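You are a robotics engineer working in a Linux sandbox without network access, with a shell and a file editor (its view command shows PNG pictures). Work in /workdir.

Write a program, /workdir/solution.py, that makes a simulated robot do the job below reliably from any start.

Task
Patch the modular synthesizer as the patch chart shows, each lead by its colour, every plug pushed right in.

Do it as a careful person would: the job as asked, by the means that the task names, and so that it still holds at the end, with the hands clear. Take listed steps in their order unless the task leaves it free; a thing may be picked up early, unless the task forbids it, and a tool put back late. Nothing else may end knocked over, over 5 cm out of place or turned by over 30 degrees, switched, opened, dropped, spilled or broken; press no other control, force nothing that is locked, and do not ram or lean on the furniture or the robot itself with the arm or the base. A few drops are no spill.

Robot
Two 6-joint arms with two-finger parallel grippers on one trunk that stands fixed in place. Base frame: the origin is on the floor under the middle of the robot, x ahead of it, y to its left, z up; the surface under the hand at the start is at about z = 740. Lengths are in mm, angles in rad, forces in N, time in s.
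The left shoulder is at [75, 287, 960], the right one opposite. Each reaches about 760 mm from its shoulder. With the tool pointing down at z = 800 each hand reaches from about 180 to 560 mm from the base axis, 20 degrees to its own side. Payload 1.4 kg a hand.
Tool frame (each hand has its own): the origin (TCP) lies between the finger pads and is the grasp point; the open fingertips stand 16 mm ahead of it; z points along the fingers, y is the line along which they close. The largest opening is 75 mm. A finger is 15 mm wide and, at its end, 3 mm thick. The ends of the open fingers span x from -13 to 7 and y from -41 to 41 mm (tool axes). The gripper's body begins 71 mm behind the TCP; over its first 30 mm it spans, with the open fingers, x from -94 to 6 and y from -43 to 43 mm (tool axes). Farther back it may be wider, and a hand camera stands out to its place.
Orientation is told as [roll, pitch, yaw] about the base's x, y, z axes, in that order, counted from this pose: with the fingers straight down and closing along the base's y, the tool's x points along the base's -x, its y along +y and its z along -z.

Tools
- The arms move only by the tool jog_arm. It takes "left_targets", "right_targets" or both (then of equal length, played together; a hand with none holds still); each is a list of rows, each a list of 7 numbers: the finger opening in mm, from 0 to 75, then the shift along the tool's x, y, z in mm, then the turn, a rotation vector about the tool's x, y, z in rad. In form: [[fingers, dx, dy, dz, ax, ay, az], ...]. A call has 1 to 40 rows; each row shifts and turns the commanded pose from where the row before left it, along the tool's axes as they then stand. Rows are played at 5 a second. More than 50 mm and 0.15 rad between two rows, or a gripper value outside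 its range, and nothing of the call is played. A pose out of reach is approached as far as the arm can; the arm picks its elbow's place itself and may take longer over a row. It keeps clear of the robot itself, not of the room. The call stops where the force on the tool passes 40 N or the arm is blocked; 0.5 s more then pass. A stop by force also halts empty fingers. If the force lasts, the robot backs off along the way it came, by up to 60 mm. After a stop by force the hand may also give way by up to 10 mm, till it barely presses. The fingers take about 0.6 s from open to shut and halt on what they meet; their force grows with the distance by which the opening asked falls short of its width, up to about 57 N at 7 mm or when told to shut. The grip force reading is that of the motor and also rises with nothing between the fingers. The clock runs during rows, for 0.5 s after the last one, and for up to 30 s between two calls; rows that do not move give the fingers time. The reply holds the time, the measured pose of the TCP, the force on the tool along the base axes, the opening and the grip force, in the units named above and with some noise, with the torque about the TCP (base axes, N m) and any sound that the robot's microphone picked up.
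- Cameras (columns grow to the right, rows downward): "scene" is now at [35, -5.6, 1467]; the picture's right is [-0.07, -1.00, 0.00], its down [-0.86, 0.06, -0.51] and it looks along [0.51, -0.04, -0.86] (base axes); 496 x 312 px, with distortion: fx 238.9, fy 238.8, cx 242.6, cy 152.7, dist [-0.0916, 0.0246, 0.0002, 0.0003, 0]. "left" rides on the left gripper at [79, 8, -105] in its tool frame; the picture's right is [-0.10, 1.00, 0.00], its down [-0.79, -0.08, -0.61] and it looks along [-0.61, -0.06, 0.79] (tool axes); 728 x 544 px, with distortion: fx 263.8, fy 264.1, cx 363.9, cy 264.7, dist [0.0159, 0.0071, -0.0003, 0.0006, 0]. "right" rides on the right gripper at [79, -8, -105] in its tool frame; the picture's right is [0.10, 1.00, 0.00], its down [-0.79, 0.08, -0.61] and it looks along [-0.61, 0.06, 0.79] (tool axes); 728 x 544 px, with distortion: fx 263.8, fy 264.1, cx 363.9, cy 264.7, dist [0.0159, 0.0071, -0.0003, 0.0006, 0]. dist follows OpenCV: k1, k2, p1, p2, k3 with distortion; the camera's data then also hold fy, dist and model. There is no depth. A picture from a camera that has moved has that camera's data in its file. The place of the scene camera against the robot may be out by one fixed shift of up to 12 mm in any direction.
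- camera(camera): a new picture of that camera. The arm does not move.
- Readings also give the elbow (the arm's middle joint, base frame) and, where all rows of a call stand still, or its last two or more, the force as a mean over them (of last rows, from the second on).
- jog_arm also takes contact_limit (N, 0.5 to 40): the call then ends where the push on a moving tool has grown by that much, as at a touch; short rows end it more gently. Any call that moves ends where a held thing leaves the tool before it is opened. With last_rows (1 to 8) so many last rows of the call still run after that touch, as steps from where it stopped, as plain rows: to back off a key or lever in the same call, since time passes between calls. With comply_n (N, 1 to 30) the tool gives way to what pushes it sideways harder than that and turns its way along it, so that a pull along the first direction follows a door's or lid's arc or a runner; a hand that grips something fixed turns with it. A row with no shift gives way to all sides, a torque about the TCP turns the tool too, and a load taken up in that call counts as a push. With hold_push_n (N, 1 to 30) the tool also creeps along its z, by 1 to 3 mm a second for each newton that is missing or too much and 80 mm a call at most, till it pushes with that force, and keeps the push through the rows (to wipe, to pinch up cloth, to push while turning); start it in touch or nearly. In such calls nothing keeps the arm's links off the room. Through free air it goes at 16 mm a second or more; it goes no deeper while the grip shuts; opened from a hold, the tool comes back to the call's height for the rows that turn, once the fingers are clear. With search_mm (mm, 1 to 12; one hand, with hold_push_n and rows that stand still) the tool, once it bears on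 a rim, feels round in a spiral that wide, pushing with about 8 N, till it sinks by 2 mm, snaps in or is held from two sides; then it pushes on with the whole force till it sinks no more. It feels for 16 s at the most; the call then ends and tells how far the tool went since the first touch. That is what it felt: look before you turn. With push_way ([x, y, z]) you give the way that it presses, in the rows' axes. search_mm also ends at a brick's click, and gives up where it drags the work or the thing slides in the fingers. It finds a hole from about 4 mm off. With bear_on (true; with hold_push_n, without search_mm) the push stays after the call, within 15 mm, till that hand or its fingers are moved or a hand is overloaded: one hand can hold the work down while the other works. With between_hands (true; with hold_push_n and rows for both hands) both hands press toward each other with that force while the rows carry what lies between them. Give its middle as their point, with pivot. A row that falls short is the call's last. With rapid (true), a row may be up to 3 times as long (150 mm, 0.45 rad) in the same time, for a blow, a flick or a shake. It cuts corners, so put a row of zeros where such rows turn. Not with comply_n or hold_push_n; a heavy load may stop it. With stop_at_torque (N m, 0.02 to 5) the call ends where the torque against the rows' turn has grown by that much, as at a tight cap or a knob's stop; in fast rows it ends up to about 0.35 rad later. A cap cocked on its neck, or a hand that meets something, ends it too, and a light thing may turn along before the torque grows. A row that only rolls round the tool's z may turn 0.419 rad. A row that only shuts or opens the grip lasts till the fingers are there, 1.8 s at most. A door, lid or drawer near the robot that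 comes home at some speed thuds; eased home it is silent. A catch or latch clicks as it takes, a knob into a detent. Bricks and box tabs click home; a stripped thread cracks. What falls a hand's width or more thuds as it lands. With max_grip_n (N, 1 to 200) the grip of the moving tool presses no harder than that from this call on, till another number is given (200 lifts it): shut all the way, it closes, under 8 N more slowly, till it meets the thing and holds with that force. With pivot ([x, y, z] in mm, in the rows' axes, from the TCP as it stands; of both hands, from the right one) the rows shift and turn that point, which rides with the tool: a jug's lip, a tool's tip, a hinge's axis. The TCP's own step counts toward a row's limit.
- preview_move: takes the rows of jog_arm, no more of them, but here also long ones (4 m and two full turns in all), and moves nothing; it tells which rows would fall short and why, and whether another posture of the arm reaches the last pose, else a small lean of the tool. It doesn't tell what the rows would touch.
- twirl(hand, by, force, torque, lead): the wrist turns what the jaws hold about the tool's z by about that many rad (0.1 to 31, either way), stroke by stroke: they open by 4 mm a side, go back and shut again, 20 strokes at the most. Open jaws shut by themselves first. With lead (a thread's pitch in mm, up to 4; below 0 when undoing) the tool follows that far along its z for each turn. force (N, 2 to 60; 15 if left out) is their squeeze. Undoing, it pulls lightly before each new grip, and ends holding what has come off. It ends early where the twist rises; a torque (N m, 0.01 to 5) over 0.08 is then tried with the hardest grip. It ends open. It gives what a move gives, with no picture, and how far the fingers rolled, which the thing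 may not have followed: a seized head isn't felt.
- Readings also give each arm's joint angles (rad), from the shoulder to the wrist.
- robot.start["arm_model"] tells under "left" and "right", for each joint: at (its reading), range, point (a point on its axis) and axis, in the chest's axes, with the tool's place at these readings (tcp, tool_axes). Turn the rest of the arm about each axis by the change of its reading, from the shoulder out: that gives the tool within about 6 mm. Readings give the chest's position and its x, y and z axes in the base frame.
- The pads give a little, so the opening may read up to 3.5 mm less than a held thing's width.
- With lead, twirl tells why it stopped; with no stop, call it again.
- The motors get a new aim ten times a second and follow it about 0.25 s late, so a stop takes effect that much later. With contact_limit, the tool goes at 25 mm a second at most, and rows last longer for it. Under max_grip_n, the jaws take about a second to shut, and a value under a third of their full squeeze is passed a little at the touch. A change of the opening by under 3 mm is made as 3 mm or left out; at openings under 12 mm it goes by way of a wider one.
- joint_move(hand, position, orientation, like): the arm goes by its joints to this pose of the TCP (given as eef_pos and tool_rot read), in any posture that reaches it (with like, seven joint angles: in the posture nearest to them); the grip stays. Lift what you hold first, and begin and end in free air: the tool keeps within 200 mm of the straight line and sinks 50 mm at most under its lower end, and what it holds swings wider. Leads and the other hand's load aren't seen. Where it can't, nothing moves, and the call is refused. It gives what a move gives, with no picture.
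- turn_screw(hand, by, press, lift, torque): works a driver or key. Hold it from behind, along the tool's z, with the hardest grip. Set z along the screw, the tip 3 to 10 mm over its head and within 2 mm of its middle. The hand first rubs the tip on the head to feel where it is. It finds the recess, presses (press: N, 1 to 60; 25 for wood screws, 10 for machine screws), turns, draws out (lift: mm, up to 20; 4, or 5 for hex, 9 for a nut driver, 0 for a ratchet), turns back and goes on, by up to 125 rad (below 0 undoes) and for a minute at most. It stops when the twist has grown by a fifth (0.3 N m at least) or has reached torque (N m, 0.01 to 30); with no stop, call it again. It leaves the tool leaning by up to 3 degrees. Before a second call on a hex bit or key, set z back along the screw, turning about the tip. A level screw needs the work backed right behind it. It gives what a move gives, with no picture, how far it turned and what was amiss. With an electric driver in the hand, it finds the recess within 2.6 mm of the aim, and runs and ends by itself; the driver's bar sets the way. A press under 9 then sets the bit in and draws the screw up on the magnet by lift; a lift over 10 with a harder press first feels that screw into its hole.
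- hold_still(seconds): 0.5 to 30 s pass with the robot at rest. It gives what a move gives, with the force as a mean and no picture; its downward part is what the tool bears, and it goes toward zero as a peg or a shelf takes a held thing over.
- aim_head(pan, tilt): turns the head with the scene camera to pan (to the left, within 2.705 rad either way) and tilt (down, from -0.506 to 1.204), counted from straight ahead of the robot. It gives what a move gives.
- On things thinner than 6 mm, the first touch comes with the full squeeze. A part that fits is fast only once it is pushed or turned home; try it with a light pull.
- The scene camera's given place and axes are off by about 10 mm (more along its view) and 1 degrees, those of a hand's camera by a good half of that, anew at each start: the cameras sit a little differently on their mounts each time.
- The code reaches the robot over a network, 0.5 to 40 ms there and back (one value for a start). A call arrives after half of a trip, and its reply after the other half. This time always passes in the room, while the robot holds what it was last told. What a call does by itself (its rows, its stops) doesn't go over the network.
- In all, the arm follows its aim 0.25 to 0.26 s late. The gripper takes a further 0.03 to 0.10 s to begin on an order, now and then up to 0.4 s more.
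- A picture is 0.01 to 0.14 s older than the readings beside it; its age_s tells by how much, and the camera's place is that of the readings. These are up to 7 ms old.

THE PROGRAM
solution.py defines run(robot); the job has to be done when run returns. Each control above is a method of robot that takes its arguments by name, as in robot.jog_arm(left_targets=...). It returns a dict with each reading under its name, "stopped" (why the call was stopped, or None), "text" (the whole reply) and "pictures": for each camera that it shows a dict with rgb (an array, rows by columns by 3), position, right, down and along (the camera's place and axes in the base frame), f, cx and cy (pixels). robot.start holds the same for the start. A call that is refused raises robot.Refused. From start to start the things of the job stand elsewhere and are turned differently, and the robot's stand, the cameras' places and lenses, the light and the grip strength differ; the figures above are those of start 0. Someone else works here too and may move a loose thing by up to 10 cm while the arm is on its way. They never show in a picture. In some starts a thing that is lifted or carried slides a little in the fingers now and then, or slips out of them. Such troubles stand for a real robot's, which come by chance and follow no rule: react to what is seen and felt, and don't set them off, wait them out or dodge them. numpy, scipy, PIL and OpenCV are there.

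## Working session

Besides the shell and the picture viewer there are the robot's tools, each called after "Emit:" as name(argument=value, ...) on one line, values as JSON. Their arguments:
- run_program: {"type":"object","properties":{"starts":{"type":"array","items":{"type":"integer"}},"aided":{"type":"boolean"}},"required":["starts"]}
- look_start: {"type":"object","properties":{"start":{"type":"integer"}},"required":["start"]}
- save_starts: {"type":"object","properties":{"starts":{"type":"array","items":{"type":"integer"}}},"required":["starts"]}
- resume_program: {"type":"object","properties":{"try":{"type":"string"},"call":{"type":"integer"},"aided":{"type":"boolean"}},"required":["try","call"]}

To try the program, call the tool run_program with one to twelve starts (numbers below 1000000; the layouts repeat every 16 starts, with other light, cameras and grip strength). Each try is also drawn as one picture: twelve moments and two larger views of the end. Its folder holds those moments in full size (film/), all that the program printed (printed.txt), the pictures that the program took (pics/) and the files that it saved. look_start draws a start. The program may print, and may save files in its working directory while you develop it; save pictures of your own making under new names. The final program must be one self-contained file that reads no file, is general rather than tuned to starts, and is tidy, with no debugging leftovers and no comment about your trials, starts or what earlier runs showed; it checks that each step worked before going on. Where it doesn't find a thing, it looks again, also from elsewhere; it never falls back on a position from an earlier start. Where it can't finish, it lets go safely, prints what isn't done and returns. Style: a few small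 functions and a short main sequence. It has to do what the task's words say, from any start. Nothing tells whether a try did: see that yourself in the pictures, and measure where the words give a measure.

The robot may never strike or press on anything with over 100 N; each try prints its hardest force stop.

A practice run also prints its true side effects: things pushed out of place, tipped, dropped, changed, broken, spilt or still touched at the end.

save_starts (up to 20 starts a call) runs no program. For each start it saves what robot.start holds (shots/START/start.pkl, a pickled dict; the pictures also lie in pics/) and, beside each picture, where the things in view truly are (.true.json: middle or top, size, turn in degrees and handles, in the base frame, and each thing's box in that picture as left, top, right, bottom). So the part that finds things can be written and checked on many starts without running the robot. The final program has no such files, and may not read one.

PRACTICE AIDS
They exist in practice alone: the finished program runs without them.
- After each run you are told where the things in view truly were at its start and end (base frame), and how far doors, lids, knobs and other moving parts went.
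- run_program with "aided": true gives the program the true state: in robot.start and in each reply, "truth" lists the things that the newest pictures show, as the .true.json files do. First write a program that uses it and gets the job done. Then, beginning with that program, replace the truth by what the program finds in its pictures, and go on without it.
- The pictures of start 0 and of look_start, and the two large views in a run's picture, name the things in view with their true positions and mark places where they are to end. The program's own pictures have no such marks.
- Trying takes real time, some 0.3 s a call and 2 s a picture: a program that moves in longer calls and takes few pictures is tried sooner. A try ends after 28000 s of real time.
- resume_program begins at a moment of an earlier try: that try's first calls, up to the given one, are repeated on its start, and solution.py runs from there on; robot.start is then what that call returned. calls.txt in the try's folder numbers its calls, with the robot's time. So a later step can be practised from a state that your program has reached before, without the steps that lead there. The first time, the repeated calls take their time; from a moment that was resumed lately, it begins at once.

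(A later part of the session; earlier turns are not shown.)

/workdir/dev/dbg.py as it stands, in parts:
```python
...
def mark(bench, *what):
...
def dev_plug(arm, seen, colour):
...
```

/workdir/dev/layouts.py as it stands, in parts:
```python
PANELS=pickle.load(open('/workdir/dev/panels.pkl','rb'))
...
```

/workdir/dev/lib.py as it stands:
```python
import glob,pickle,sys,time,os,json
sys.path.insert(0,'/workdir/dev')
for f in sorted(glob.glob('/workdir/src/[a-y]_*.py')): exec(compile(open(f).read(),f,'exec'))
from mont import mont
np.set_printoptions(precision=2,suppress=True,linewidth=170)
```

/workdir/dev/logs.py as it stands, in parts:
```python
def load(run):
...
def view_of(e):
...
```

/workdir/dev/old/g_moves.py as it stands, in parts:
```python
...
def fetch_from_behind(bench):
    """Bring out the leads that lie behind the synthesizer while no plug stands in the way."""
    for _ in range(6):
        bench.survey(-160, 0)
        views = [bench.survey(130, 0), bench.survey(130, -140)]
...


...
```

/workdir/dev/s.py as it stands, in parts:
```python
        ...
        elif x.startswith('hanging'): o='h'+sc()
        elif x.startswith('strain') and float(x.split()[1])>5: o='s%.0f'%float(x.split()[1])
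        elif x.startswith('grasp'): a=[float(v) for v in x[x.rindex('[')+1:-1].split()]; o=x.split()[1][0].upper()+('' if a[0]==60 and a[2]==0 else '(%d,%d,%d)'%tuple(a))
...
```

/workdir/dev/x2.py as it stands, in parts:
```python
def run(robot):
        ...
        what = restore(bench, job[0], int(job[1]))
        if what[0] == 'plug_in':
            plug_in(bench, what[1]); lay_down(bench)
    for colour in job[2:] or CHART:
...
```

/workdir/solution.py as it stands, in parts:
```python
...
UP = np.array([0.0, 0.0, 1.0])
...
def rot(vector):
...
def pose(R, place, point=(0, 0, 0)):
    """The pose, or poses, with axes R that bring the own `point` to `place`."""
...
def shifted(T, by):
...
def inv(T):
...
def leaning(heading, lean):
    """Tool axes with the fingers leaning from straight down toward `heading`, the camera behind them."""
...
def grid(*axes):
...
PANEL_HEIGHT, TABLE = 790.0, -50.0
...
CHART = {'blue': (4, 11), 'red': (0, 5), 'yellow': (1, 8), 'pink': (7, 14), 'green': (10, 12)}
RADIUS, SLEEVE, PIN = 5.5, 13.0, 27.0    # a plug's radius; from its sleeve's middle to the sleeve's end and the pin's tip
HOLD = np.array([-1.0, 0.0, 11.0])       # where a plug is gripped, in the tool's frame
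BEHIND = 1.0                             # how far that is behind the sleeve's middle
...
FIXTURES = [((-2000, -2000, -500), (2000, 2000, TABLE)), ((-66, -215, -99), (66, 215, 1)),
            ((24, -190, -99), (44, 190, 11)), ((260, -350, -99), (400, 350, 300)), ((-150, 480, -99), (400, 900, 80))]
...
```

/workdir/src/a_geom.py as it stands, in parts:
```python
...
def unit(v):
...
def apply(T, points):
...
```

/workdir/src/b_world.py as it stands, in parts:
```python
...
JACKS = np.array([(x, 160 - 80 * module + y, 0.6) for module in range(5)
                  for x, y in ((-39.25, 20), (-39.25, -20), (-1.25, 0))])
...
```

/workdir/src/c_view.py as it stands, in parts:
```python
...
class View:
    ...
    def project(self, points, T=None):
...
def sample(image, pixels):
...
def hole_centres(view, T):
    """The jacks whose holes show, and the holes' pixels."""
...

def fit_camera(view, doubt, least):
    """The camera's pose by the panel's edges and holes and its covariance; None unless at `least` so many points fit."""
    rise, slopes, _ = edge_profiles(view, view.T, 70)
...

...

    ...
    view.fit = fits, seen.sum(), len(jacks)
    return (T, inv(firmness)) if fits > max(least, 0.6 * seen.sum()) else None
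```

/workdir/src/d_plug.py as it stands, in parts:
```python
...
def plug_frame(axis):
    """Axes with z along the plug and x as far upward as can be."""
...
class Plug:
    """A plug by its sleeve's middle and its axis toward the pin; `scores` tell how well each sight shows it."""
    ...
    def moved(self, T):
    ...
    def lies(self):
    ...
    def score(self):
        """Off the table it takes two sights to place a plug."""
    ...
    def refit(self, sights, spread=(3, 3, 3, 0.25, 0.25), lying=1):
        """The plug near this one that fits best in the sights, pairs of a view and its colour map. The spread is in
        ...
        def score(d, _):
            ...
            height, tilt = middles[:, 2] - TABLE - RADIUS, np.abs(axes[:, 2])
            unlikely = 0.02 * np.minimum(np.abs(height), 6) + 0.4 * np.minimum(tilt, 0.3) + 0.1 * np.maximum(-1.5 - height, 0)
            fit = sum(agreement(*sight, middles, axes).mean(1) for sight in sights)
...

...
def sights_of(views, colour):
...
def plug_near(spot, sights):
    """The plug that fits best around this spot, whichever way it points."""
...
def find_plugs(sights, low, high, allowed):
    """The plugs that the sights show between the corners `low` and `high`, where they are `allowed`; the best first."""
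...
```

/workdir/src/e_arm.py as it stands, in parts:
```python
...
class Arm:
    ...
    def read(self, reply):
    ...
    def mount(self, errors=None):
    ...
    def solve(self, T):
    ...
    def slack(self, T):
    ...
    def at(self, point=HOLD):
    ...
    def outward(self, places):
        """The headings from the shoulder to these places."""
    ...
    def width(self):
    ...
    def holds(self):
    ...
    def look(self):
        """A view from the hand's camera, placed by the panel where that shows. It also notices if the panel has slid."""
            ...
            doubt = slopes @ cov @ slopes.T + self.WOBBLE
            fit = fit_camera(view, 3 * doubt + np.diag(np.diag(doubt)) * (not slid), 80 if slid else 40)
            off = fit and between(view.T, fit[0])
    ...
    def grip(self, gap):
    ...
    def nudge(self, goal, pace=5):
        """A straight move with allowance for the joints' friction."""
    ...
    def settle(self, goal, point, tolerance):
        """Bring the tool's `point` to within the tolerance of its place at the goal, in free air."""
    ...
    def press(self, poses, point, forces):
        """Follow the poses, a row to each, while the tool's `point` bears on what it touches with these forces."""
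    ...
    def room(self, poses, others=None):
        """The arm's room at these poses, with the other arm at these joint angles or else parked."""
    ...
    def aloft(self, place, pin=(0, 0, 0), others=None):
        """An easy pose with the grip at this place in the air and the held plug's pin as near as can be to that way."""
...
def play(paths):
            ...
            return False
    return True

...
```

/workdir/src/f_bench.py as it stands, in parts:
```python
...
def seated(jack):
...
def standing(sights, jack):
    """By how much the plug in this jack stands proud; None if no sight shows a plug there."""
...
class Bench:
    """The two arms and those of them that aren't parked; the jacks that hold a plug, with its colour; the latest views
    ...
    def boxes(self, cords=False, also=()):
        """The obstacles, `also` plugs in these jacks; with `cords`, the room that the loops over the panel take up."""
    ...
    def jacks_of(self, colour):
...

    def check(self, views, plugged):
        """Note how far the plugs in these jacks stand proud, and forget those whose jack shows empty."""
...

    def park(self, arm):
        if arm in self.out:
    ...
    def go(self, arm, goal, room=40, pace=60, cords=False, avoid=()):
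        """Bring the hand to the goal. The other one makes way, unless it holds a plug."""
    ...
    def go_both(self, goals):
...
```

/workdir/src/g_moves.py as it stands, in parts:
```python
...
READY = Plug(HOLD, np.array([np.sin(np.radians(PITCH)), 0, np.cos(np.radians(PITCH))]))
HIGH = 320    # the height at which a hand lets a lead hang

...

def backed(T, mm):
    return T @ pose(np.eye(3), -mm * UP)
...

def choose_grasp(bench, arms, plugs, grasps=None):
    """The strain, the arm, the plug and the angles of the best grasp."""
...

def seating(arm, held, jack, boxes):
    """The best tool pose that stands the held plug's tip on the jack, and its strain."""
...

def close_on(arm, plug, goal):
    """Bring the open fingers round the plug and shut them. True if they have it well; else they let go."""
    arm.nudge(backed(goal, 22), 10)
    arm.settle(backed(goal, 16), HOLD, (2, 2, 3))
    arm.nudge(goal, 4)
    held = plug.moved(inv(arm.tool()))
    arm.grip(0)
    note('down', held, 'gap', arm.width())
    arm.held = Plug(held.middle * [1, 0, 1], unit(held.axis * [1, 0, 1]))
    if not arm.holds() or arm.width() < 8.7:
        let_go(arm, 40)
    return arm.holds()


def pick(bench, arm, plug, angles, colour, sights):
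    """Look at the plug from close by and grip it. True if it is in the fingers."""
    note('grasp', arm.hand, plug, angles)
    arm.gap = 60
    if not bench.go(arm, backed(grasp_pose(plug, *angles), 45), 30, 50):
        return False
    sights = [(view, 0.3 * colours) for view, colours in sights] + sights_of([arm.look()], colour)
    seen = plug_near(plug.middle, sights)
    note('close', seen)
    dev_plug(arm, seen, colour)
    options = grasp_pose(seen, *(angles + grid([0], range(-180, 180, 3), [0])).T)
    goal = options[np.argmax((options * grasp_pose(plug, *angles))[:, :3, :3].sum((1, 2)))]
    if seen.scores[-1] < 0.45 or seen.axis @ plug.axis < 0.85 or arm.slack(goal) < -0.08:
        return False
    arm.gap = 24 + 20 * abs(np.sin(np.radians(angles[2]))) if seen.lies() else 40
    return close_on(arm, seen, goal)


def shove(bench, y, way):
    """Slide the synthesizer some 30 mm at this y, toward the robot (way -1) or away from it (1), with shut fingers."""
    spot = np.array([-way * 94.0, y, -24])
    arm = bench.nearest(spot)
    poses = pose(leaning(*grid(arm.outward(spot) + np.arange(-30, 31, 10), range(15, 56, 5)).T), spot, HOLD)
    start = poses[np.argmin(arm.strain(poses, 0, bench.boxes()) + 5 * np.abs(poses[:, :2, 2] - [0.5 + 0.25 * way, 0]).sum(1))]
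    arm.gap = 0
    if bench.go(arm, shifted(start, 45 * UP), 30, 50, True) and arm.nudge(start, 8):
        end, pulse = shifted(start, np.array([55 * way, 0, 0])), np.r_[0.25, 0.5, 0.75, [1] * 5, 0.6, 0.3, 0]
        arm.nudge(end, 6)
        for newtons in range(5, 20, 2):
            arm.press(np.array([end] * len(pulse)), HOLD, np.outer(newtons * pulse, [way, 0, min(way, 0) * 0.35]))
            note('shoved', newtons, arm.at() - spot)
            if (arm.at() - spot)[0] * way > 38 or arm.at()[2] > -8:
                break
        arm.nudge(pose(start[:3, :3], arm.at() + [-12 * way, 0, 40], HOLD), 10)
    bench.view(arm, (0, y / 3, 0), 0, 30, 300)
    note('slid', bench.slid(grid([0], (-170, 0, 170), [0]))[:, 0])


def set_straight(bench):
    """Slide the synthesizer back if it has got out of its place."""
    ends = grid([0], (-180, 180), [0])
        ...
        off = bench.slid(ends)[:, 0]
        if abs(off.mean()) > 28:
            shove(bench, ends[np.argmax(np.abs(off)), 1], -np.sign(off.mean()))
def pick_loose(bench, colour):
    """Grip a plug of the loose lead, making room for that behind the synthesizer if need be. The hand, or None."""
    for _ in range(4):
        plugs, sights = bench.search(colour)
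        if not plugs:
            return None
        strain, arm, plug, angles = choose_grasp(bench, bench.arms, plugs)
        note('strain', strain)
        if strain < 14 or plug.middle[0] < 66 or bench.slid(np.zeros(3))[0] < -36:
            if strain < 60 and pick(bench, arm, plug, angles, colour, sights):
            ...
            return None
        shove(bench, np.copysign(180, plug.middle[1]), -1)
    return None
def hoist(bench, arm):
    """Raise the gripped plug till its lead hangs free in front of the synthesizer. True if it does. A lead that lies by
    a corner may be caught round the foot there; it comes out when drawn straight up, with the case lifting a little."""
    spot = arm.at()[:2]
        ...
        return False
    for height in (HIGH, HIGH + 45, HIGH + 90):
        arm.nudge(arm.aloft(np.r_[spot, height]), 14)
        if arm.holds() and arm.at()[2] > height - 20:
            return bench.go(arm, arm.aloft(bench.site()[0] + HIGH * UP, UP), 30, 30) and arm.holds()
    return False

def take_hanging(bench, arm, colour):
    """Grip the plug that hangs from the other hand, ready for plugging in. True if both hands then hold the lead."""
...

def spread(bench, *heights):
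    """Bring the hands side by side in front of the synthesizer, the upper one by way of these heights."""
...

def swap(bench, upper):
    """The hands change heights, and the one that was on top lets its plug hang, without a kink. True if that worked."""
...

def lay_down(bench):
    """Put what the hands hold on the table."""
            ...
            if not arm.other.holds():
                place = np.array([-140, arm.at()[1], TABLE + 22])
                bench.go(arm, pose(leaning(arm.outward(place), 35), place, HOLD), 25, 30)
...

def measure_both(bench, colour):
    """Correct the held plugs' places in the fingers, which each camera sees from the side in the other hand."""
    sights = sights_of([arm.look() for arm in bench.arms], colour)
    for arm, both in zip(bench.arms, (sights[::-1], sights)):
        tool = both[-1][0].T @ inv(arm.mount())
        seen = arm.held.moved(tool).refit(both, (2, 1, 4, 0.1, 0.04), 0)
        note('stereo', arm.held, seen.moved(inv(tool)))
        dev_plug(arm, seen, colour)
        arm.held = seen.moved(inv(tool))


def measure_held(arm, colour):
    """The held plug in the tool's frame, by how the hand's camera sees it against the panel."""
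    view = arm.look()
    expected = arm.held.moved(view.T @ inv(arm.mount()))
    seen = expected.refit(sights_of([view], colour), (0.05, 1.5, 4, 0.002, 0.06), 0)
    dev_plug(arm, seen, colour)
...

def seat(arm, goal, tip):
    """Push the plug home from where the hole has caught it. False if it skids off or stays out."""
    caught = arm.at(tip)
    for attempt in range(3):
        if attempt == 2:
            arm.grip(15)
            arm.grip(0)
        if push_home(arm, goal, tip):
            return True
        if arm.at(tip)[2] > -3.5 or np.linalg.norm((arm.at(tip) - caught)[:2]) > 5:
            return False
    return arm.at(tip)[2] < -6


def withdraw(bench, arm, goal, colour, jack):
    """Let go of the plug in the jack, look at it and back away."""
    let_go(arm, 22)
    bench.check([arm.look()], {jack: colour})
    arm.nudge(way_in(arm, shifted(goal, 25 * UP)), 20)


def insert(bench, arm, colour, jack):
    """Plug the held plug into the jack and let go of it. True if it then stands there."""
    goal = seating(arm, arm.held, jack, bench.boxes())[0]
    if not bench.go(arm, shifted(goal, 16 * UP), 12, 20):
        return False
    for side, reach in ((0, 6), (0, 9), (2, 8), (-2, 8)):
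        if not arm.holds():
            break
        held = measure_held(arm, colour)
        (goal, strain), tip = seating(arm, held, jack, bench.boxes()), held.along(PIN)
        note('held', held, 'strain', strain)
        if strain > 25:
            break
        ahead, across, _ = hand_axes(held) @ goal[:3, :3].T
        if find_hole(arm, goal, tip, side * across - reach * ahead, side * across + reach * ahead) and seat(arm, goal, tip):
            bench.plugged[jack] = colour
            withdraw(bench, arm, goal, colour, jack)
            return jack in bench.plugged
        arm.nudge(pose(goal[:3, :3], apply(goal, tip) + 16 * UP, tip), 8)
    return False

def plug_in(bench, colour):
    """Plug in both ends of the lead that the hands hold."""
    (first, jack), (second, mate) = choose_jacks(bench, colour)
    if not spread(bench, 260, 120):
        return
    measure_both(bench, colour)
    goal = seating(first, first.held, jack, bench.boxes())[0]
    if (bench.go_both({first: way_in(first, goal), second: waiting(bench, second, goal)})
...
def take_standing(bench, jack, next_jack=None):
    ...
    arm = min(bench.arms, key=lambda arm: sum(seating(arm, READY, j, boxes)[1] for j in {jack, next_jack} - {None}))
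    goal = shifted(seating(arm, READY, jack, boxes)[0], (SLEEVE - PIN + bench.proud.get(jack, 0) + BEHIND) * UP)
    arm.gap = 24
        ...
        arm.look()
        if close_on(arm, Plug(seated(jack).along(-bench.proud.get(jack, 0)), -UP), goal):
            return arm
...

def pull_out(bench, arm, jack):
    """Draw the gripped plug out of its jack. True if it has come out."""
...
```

View /workdir/v/a.png

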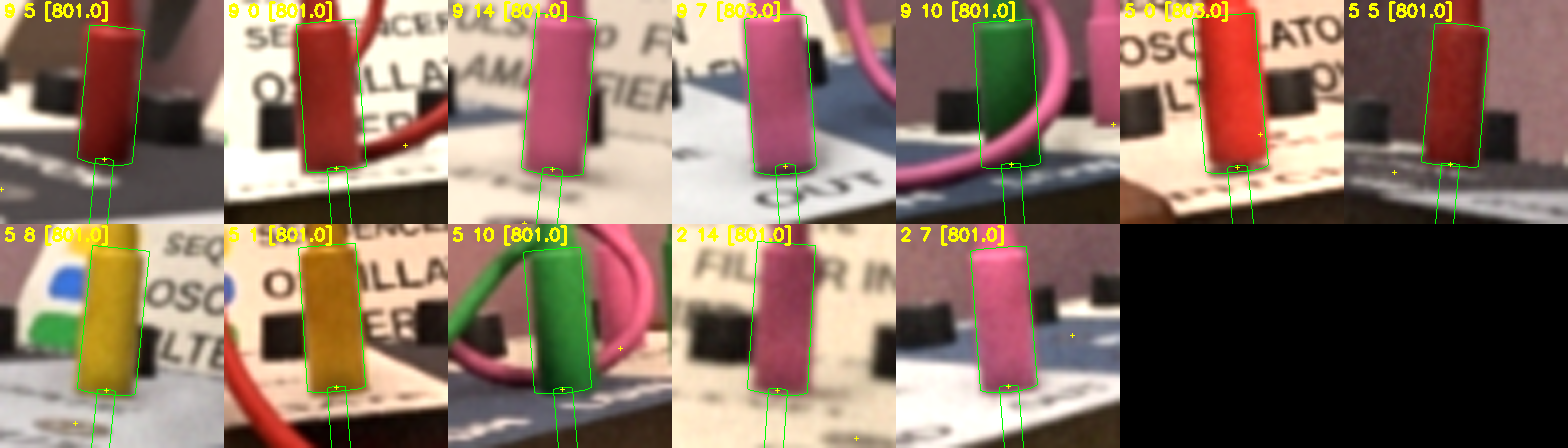

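```bash
cd /workdir && cat > dev/m35.py <<'E'
exec(open('/workdir/dev/lib.py').read()); exec(open('/workdir/dev/logs.py').read())
import re
def note(*a): pass
for s in (9,5,2,4,11,0):
    run=f'032_start{s}'; L=load(run)
    for l in open(f'/workdir/runs/{run}/notes.txt'):
        if '===== patch' in l: colour=l.split()[-1]
        m=re.search(r'look#(\d+)',l)
        if m: i=int(m[1])
        if 'standing?' in l:
            j=int(l.split('standing?')[1].split()[0]); e=L[i]; z=[t['centre'][2] for t in e['truth'] if t['name']==colour+' plug' and np.linalg.norm((apply(inv(e['panel']),np.array(t['centre']))-JACKS[j])[:2])<25]
            v=view_of(e); (v,c),=sg=sights_of([v],colour); pl=seated(j).refit(sg,(0.1,1.5,4,0.002,0.03),0)
            ray=unit((JACKS[j]-v.T[:3,3])*[1,1,0]); ac=np.cross(ray,UP); h=np.arange(-3,9,.1)
            base=np.r_[pl.middle[:2],JACKS[j][2]]
            pts=base+np.array([t*ac-np.sqrt(29-t*t)*ray for t in (-3,-1.5,0,1.5,3)])[:,None]+np.outer(h,UP)
            val=sample(c,v.project(pts))[...,0]
            L_=sample(v.log,v.project(pts)).mean(0); g=np.linalg.norm(np.gradient(L_,axis=0),axis=1)
            print(s,j,colour,z,'area',np.round(np.median(9-((val+1)/2).sum(1)*.1),2),'grad',h[g.argmax()].round(1))
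E
python dev/m35.py
```

```text
9 5 red [801.0] area 0.14 grad 0.0
9 0 red [801.0] area 0.36 grad 0.1
9 14 pink [801.0] area 0.05 grad -0.5
9 7 pink [803.0] area 0.46 grad -0.4
9 10 green [801.0] area 6.86 grad -0.5
5 0 red [803.0] area 1.05 grad -0.3
5 5 red [801.0] area 0.19 grad -0.1
5 8 yellow [801.0] area 0.19 grad -0.2
5 1 yellow [801.0] area -0.02 grad -0.4
5 10 green [801.0] area -0.14 grad -0.2
2 14 pink [801.0] area 0.67 grad 0.0
2 7 pink [801.0] area 0.2 grad -0.1
4 1 yellow [801.0] area 0.43 grad -0.2
4 8 yellow [801.0] area 0.72 grad 0.0
4 7 pink [801.0] area 0.11 grad -0.4
4 14 pink [801.0] area 0.15 grad -0.2
11 5 red [801.0] area 0.26 grad -0.4
11 14 pink [801.0] area 0.27 grad -0.3
0 8 yellow [801.0] area 0.58 grad 0.2
```

```bash
cd /workdir && python - <<'E'
p='/workdir/src/c_view.py'; s=open(p).read()
s=s.replace('''def fit_camera(view, doubt, least):
    """The camera's pose by the panel's edges and holes and its covariance; None unless at `least` so many points fit."""''','''def fit_camera(view, doubt, share):
    """The camera's pose by the panel's edges and holes, and its covariance; None unless this share of the edges fits."""''')
s=s.replace("fits > max(least, 0.6 * seen.sum())","fits > share * max(110, seen.sum())")
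open(p,'w').write(s)
p='/workdir/src/e_arm.py'; s=open(p).read()
s=s.replace("80 if slid else 40","0.65 if slid else 0.42")
open(p,'w').write(s)
p='/workdir/src/d_plug.py'; s=open(p).read()
s=s.replace("unlikely = 0.02 * np.minimum(np.abs(height), 6) + 0.4 * np.minimum(tilt, 0.3) + 0.1","unlikely = np.minimum(0.02 * np.abs(height) + 0.4 * tilt, 0.2) + 0.1")
open(p,'w').write(s)

p='/workdir/src/g_moves.py'; s=open(p).read()
def cut(name, nxt, new):
    global s
    a=s.index(f"def {name}("); b=s.index(nxt, a) if nxt else len(s)
    s=s[:a]+new+s[b:]
s=s.replace("HIGH = 320    # the height at which a hand lets a lead hang","HANG = np.array([60, 0, 430])    # where a hand lets a lead hang, from the place that both hands reach best")
s=s.replace("def backed(",'''def overhang(held):
    """How far the fingertips reach along the held plug beyond its sleeve's middle."""
    return ([6, 0, 16] - held.middle) @ held.axis


def misfit(held):
    """How far a grip is from the best one for plugging in; above 1 it won't do."""
    pitch, depth = np.degrees(np.arctan2(held.axis[0], held.axis[2])), (HOLD - held.middle) @ hand_axes(held)[0]
    return max(abs(pitch - 58) / 11, abs(depth - 4) / 7, abs(overhang(held) - 6) / 9)


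def backed(''')
cut('choose_grasp','def seating(','''def rate_grasps(bench, arm, plug, angles, others):
    """The cost and the strain of these grasps, with the other arm at these joint angles."""
    pitch, roll, skew = angles.T
    poses, around = grasp_pose(plug, pitch, roll, skew), (28, bench.boxes(plug.middle[2] > 60), others)
    cost = 15 * np.sin(np.radians(skew)) ** 2 + np.abs(pitch - 90) / 25 + 3 * (skew > 90) + 20 * max(0.8 - plug.score(), 0)
    cost += np.square(arm.solve(poses)[:, 4:] - [np.pi / 2, 0]) @ [4, 0.4]
    if plug.lies():
        beside = plug.along(np.arange(-16, 9, 4))[:, None] + np.outer([-15, -12, -9, 9, 12, 15], plug_frame(plug.axis)[:, 1])
        cost += (roll / 9) ** 2 + 20 * bench.clutter(beside).mean() - 7 * ((pitch == PITCH) & (skew == 0))
    strain = arm.strain(poses, *around)
    strain[strain < 30] += arm.strain(backed(poses[strain < 30], 45), *around) / 2
    return cost + strain, strain


def choose_grasp(bench, plugs):
    """The strain, the arm, the plug and the angles of the best grasp of a loose plug."""
    options = []
    for arm, plug in itertools.product(bench.arms, plugs):
        angles = FROM_ABOVE if plug.lies() else FROM_ANYWHERE
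        cost, strain = rate_grasps(bench, arm, plug, angles, None)
        options.append((cost.min() + (arm not in bench.out), strain[cost.argmin()], arm, plug, angles[cost.argmin()]))
    return min(options, key=lambda option: option[0])[1:]


def choose_offer(bench, arm, plug):
    """The pose in which the other hand had best offer its hanging plug (None: as it is), and the grasp's angles.
    The cord above a slanting plug bends upward, and the hand that comes from that side would push it away."""
    upper, options = arm.other, []
    in_the_way = 70 * (1 - plug.axis[2] ** 2) * np.cos(np.radians(FOR_PLUGGING[:, 1]) / 2) ** 4
    for turn in (None, 0, 25, -25, 50, -50, 80, -80):
        move = np.eye(4) if turn is None else pose(rot(np.radians(turn) * UP), bench.site()[0] + HANG - (30, 0, 280), plug.middle)
        offer = move @ upper.tool()
        cost = rate_grasps(bench, arm, plug.moved(move), FOR_PLUGGING, upper.solve(offer))[0] + in_the_way
        extra = 0 if turn is None else 5 + upper.strain(offer[None], 10, FIXTURES)[0]
        options.append((cost.min() + extra, None if turn is None else offer, FOR_PLUGGING[cost.argmin()]))
    note('offers', np.array([option[0] for option in options]))
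    return min(options, key=lambda option: option[0])[1:]


''')
cut('close_on','def shove(','''def close_on(arm, plug, goal):
    """Bring the open fingers round the plug, a little deeper than the goal, and shut them. True if they have it well;
    else they let go."""
    goal = shifted(goal, (1.5 if plug.lies() else 4.5) * unit(goal[:3, 2] - goal[:3, 2] @ plug.axis * plug.axis))
    arm.nudge(backed(goal, 26), 10)
    arm.settle(backed(goal, 20), HOLD, (2, 2, 3))
    arm.nudge(goal, 4)
    if plug.middle[2] > 0:
        arm.settle(goal, HOLD, (2.5, 2.5, 2.5))
    held = plug.moved(inv(arm.tool()))
    arm.grip(0)
    note('down', held, 'gap', arm.width())
    arm.held = Plug(held.middle * [1, 0, 1], unit(held.axis * [1, 0, 1]))
    if not arm.holds() or arm.width() < 8.7:
        let_go(arm, 50)
    return arm.holds()


def pick(bench, arm, plug, angles, colour, sights, cord=()):
    """Look at the plug from close by and grip it, keeping off the boxes round its cord if it hangs. True if the fingers have it."""
    note('grasp', arm.hand, plug, angles)
    arm.gap = 75 if cord else 60
    if not bench.go(arm, backed(grasp_pose(plug, *angles), 45), 30, 50, bool(cord), cord):
        return False
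    sights = [(view, 0.3 * colours) for view, colours in sights] + sights_of([arm.look()], colour)
    seen = plug_near(plug.middle, sights)
    note('close', seen)
    dev_plug(arm, seen, colour)
    options = grasp_pose(seen, *(angles + grid([0], range(-180, 180, 3), [0])).T)
    goal = options[np.argmax((options * grasp_pose(plug, *angles))[:, :3, :3].sum((1, 2)))]
    if seen.scores[-1] < 0.45 or seen.axis @ plug.axis < 0.85 or arm.slack(goal) < -0.08:
        return False
    if not cord:
        arm.gap = 24 + 20 * abs(np.sin(np.radians(angles[2]))) if seen.lies() else 36
    return close_on(arm, seen, goal)


''')
cut('shove','def set_straight(','''def shove(bench, y, way):
    """Slide the synthesizer some 25 mm at this y, toward the robot (way -1) or away from it (1), with shut fingers."""
    spot, along = np.array([-way * 96.0, y, -26]), np.array([way, 0, 0])
    arm = bench.nearest(spot)
    poses = pose(leaning(*grid(arm.outward(spot) + np.arange(-30, 31, 10), range(15, 56, 5)).T), spot, HOLD)
    start = poses[np.argmin(arm.strain(poses, 0, bench.boxes()) + 5 * np.abs(poses[:, :2, 2] - [0.5 + 0.25 * way, 0]).sum(1))]
    arm.gap = 0
    if bench.go(arm, shifted(start, 45 * UP), 30, 50, True) and arm.nudge(start, 8):
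        newtons, pulse, gone = 4, np.r_[0.25, 0.5, 0.75, [1] * 4, 0.6, 0.3, 0], 0
        for _ in range(16):
            arm.press(np.array([shifted(start, (gone + 8) * along)] * len(pulse)), HOLD, np.outer(newtons * pulse, along))
            gone, before = (arm.at() - spot) @ along, gone
            note('shoved', newtons, arm.at() - spot)
            newtons += 2 * (gone < before + 3)
            if gone > 42 or newtons > 22 or arm.at()[2] > -6:
                break
        arm.nudge(pose(start[:3, :3], arm.at() - 12 * along + 40 * UP, HOLD), 10)
    bench.view(arm, (0, y / 3, 0), 0, 30, 300)
    note('slid', bench.slid(grid([0], (-170, 0, 170), [0]))[:, 0])


''')
s=s.replace("if abs(off.mean()) > 28:","if abs(off.mean()) > 32:")
s=s.replace("choose_grasp(bench, bench.arms, plugs)","choose_grasp(bench, plugs)")
s=s.replace("if strain < 14 or plug.middle[0] < 66 or bench.slid(np.zeros(3))[0] < -36:","if strain < 8 or plug.middle[0] < 66 or bench.slid(np.zeros(3))[0] < -45:")
s=s.replace("shove(bench, np.copysign(180, plug.middle[1]), -1)","shove(bench, 180 * arm.side, -1)").replace('''    for _ in range(4):
        plugs, sights = bench.search''','''    for _ in range(6):
        plugs, sights = bench.search''')
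s=s.replace('"""Raise the gripped plug till its lead hangs free in front of the synthesizer. True if it does. A lead that lies by\n    a corner may be caught','"""Raise the gripped plug till its lead hangs free. True if it does. A lead that lies by a corner of the synthesizer\n    may be caught')
s=s.replace("(HIGH, HIGH + 45, HIGH + 90)","(330, 375, 420)").replace("            return bench.go(arm, arm.aloft(bench.site()[0] + HIGH * UP, UP), 30, 30) and arm.holds()","            return True")
cut('take_hanging','def spread(','''def round_cord(low, high, radius):
    return [(point - (radius, radius, 35), point + (radius, radius, 35)) for point in np.linspace(low, high, 5)]


def find_hanging(bench, arm, colour):
    """The plug that hangs from the other hand, once it has stopped swinging, or else None; and the sights of it."""
    upper, views = arm.other.held.moved(arm.other.tool()), []
    spot = upper.middle - upper.axis * (45, 45, 0) - 280 * UP
    bench.robot.hold_still(seconds=8)
    for turn in (35, -5, 15):
        views.append(bench.view(arm, spot, turn, 60, 240, avoid=round_cord(spot, upper.middle, 40), unlike=views))
        if len(views) > 1:
            sights = sights_of(views, colour)
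            plugs = find_plugs(sights, spot - (130, 130, 70), spot + 130, lambda points: points[..., 2] > 0)
            note('hanging', *plugs)
            if plugs and plugs[0].score() > (0.62 if len(views) == 2 else 0.5):
                return plugs[0], sights
    return None, []


def take_hanging(bench, arm, colour):
    """Grip the plug that hangs from the other hand, ready for plugging in. True if the fingers have it."""
    upper, site = arm.other, bench.site()[0]
    offer = upper.aloft(site + HANG, UP)
    for attempt in range(7):
        if offer is not None:
            bench.go(upper, offer, 30, 25)
        if not upper.holds():
            break
        plug, sights = find_hanging(bench, arm, colour)
        if plug is None:
            offer = upper.aloft(site + HANG, rot(2.4 * attempt * UP) @ [1, 0, 0])
            continue
        offer, angles = choose_offer(bench, arm, plug)
        if offer is None and pick(bench, arm, plug, angles, colour, sights, round_cord(plug.along(-30), upper.at(), 10)):
            return True
    return False


''')
cut('swap','def lay_down(','''def swap(bench, arm):
    """The other hand goes up, and this one lets its plug hang from it, with the cord drawn straight."""
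    site, left = bench.site()
    top, chord = arm.other.aloft(site + HANG, UP), 160 * arm.side * left - 245 * UP
    if spread(bench, 280) and bench.go_both({arm.other: top, arm: arm.aloft(site + HANG + chord, unit(chord), arm.other.solve(top))}):
        note('release', arm.tool()[:3, :3] @ arm.held.axis @ unit(chord))
        let_go(arm, 60)


''')
cut('spread','def swap(','''def spread(bench, height):
    """Bring the hands side by side in front of the synthesizer, turned toward each other."""
    site, left = bench.site()
    ahead = np.degrees(np.arctan2(-left[0], left[1]))
    return bench.go_both({arm: pose(leaning(ahead - 55 * arm.side, 45), site + 80 * arm.side * left + height * UP, HOLD) for arm in bench.arms})


''')
cut('measure_both','def measure_held(','''def measure_both(bench, colour):
    """Correct the held plugs' places in the fingers, as far as each camera sees the one in the other hand.
    True if both grips will do for plugging in."""
    if spread(bench, 280) and spread(bench, 140):
        sights = sights_of([arm.look() for arm in bench.arms], colour)
        for arm, both in zip(bench.arms, (sights[::-1], sights)):
            tool = both[-1][0].T @ inv(arm.mount())
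            seen = arm.held.moved(tool).refit(both, (2, 1, 4, 0.08, 0.04), 0)
            note('stereo', arm.held, seen.moved(inv(tool)), misfit(seen.moved(inv(tool))))
            dev_plug(arm, seen, colour)
            if seen.scores.min() > 0.35:
                arm.held = seen.moved(inv(tool))
    return all(arm.holds() and misfit(arm.held) < 1 for arm in bench.arms)


''')
cut('seat','def plug_in(','''def seat(arm, goal, tip):
    """Push the plug home from where the hole has caught it. Whether it has snapped in; None if it isn't even in the hole."""
    caught = arm.at(tip)
    for _ in range(2):
        if push_home(arm, goal, tip):
            return True
        if arm.at(tip)[2] > -3.5 or np.linalg.norm((arm.at(tip) - caught)[:2]) > 5:
            return None
    return False if arm.at(tip)[2] < -5.5 else None


def withdraw(bench, arm, jack):
    """Let go of the plug in the jack, look at it and back away."""
    way_out = way_in(arm, shifted(arm.tool(), 25 * UP))
    let_go(arm, 22)
    bench.check([arm.look()], [jack])
    arm.nudge(way_out, 20)


def insert(bench, arm, colour, jack):
    """Plug the held plug into the jack and let go of it. True if it then stands there."""
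    goal = seating(arm, arm.held, jack, bench.boxes())[0]
    arrived = bench.go(arm, shifted(goal, 16 * UP), 12, 20)
    for side, reach in ((0, 6), (0, 10), (2.5, 10), (-2.5, 10)):
        if not (arrived and arm.holds()):
            break
        held = measure_held(arm, colour)
        (goal, strain), tip = seating(arm, held, jack, bench.boxes()), held.along(PIN)
        note('held', held, 'strain', strain)
        if strain > 25:
            break
        ahead, across, _ = hand_axes(held) @ goal[:3, :3].T
        if find_hole(arm, goal, tip, side * across - reach * ahead, side * across + reach * ahead):
            snapped = seat(arm, goal, tip)
            if snapped is not None:
                bench.plugged[jack], bench.proud[jack] = colour, 0 if snapped and overhang(held) < 10.5 else 3
                withdraw(bench, arm, jack)
                return jack in bench.plugged
        arm.nudge(pose(goal[:3, :3], apply(goal, tip) + 16 * UP, tip), 8)
    arm.nudge(way_in(arm, goal), 15)
    return False


''')
s=s.replace('''    if not spread(bench, 260, 120):
        return
    measure_both(bench, colour)
''','')
s=s.replace("bench.proud.get(jack, 0) + BEHIND","bench.proud[jack] + BEHIND").replace("-bench.proud.get(jack, 0)","-bench.proud[jack]")
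s=s.replace("def pull_out(",'''def press_home(bench, jack):
    """Grip a plug that may stand proud and push it right in."""
    arm = take_standing(bench, jack)
    if arm:
        push_home(arm, arm.tool(), arm.held.along(PIN))
        bench.proud[jack] = 0
        withdraw(bench, arm, jack)


def pull_out(''')
cut('patch',None,'''def plug_held(bench, colour):
    """Get the other end of the lead that one hand holds, too, regrip till both grips will do, and plug it in."""
    for _ in range(5):
        free = [arm for arm in bench.arms if not arm.holds()]
        if len(free) == 1 and (bench.jacks_of(colour) or not take_hanging(bench, free[0], colour)) or len(free) == 2:
            return
        mark(bench, 'plug_in', colour)
        if all(arm.holds() and misfit(arm.held) < 1.5 for arm in bench.arms) and measure_both(bench, colour):
            plug_in(bench, colour)
        if all(arm.holds() for arm in bench.arms):
            swap(bench, max(bench.arms, key=lambda arm: misfit(arm.held)))


def patch(bench, colour):
    """One go at getting the lead of this colour into its jacks."""
    mark(bench, 'patch', colour)
    jacks = bench.jacks_of(colour)
    if len(jacks) == 2:
        (wrong,), (right,) = set(jacks) - set(CHART[colour]), set(CHART[colour]) - set(jacks)
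        arm = take_standing(bench, wrong, right)
        if arm and pull_out(bench, arm, wrong):
            insert(bench, arm, colour, right)
    else:
        arm = take_standing(bench, jacks[0]) if jacks else pick_loose(bench, colour)
        if arm and (not jacks or pull_out(bench, arm, jacks[0])) and hoist(bench, arm):
            mark(bench, 'held', colour)
            plug_held(bench, colour)
    lay_down(bench)
    for jack in bench.jacks_of(colour):
        if bench.proud[jack] > 2:
            press_home(bench, jack)
    set_straight(bench)
''')
s=s.replace("place = np.array([-140, arm.at()[1], TABLE + 22])","place = np.array([-140, np.clip(arm.at()[1], -150, 150), TABLE + 22])")
open(p,'w').write(s)

p='/workdir/src/f_bench.py'; s=open(p).read()
a=s.index("    def check("); b=s.index("    def park(")
s=s[:a]+'''    def check(self, views, jacks):
        """Note which of the plugs in these jacks stand proud, and forget those whose jack shows empty."""
        views = [view for view in views if view.placed]
        empty = [tuple(jack) for view in views for jack in hole_centres(view, view.T)[0]]
        for jack in jacks if views else ():
            proud = standing(sights_of(views, self.plugged[jack]), jack)
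            if proud is not None:
                self.proud[jack] = max(self.proud[jack], proud)
            elif tuple(JACKS[jack]) in empty:
                note('EMPTY', jack)
                del self.plugged[jack]

'''+s[b:]
open(p,'w').write(s)
p='/workdir/dev/x2.py'; s=open(p).read()
s=s.replace('''        if what[0] == 'plug_in':
            plug_in(bench, what[1]); lay_down(bench)''','''        if what[0] in ('plug_in', 'held'):
            plug_held(bench, what[1]); lay_down(bench)''')
open(p,'w').write(s)
p='/workdir/dev/s.py'; s=open(p).read()
s=s.replace('''o=f'<{c}{"I" if "plug_in" in x else "II"}>\'''','''o=f'<{c}{"I" if "plug_in" in x else "H" if "held" in x else "II"}>\'''')
s=s.replace("        elif x.startswith('strain')","        elif x.startswith('offers'): v=[float(t) for t in re.sub(r'[\\[\\]]',' ',x).split()[1:]]; o='o%.0f'%v[0]+('>%.0f'%min(v) if min(v)<v[0] else '')\n        elif x.startswith('stereo'): o='m'+sc()+(':'+x.split()[-1] if float(x.split()[-1])>.8 else '')\n        elif x.startswith('strain')")
open(p,'w').write(s)
E
sed -i 's/        elif x.startswith(.FLIP.,/XX/' dev/s.py; echo "new 0 blue red" > dev/job.txt; dev/build.sh dev/x2.py dev/dbg.py; python -m pyflakes solution.py 2>/dev/null | head; python - <<'E'
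exec(open('/workdir/dev/lib.py').read()); exec(open('/workdir/dev/layouts.py').read())
def note(*a): print(*a)
np.set_printoptions(precision=1,suppress=True)
class R: start=pickle.load(open('/workdir/shots/0/start.pkl','rb'))
b=Bench(R)
for s in (2,6,9,14):
    P=PANELS[s].copy(); P[2,3]=790
    for a in b.arms: a.given_panel=P; a.joints=a.parked; a.held=READY
    site,left=b.site(); ahead = np.degrees(np.arctan2(-left[0], left[1]))
    for h in (140,280):
        G={arm: pose(leaning(ahead - 55 * arm.side, 45), site + 80 * arm.side * left + h * UP, HOLD) for arm in b.arms}
        print(s,site,h,[(a.slack(G[a]).round(2),a.room(G[a],a.other.solve(G[a.other])).round()) for a in b.arms])
    up,lo=b.arms; up.joints=up.solve(up.aloft(site+HANG,UP))
    for ax in ([0,.1,-1],[0,-.6,-1],[-.5,-.5,-1]):
        t=time.time(); choose_offer(b,lo,Plug(site+HANG+[-30,-50,-280],unit(np.array(ax)),[.9,.9]))
print(time.time()-t)
E
```

```text
2 [-150.   40.    0.] 140 [(np.float64(0.25), np.float64(53.0)), (np.float64(0.26), np.float64(53.0))]
2 [-150.   40.    0.] 280 [(np.float64(0.22), np.float64(53.0)), (np.float64(0.23), np.float64(53.0))]
offers [   2.    15.     6.3    6.2    7.     6.2 4819.  4864.8]
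offers [  15.    32.2   13.3   24.6   10.8   21.5 4695.1 4875.3]
offers [  22.    35.6   50.2   21.2  115.    16.8 4935.1 4872. ]
6 [-150. -110.    0.] 140 [(np.float64(0.42), np.float64(53.0)), (np.float64(0.41), np.float64(53.0))]
6 [-150. -110.    0.] 280 [(np.float64(0.39), np.float64(53.0)), (np.float64(0.39), np.float64(53.0))]
offers [   1.2    6.2    6.3    6.2    6.5    6.2 5226.  5397.6]
offers [  10.2   17.7   12.3   24.8    9.4   23.  5164.5 5409.4]
offers [  26.8   31.    60.    23.3   88.8   17.4 5432.  5405.6]
9 [-150.  -60.    0.] 140 [(np.float64(0.48), np.float64(53.0)), (np.float64(0.49), np.float64(53.0))]
9 [-150.  -60.    0.] 280 [(np.float64(0.46), np.float64(53.0)), (np.float64(0.46), np.float64(53.0))]
offers [   1.2    6.2    6.3    6.2    6.5    6.2 5343.8 5604.9]
offers [  12.    21.    12.3   26.7    9.5   22.9 5321.5 5616.6]
offers [  30.5   34.6   86.3   23.3   50.9   17.3 5626.9 5612.6]
14 [-150.  -80.    0.] 140 [(np.float64(0.55), np.float64(53.0)), (np.float64(0.93), np.float64(53.0))]
14 [-150.  -80.    0.] 280 [(np.float64(0.31), np.float64(53.0)), (np.float64(0.27), np.float64(53.0))]
offers [   1.4   45.5    8.2   10.8   23.5    6.2 5168.6 4721.7]
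offers [   4.8   49.4    9.6   17.8   19.4  328.6 4842.4 5453.4]
offers [ 336.4  443.3   15.4  905.1   23.2 1091.  4966.6 5312.2]
0.10313940048217773
```

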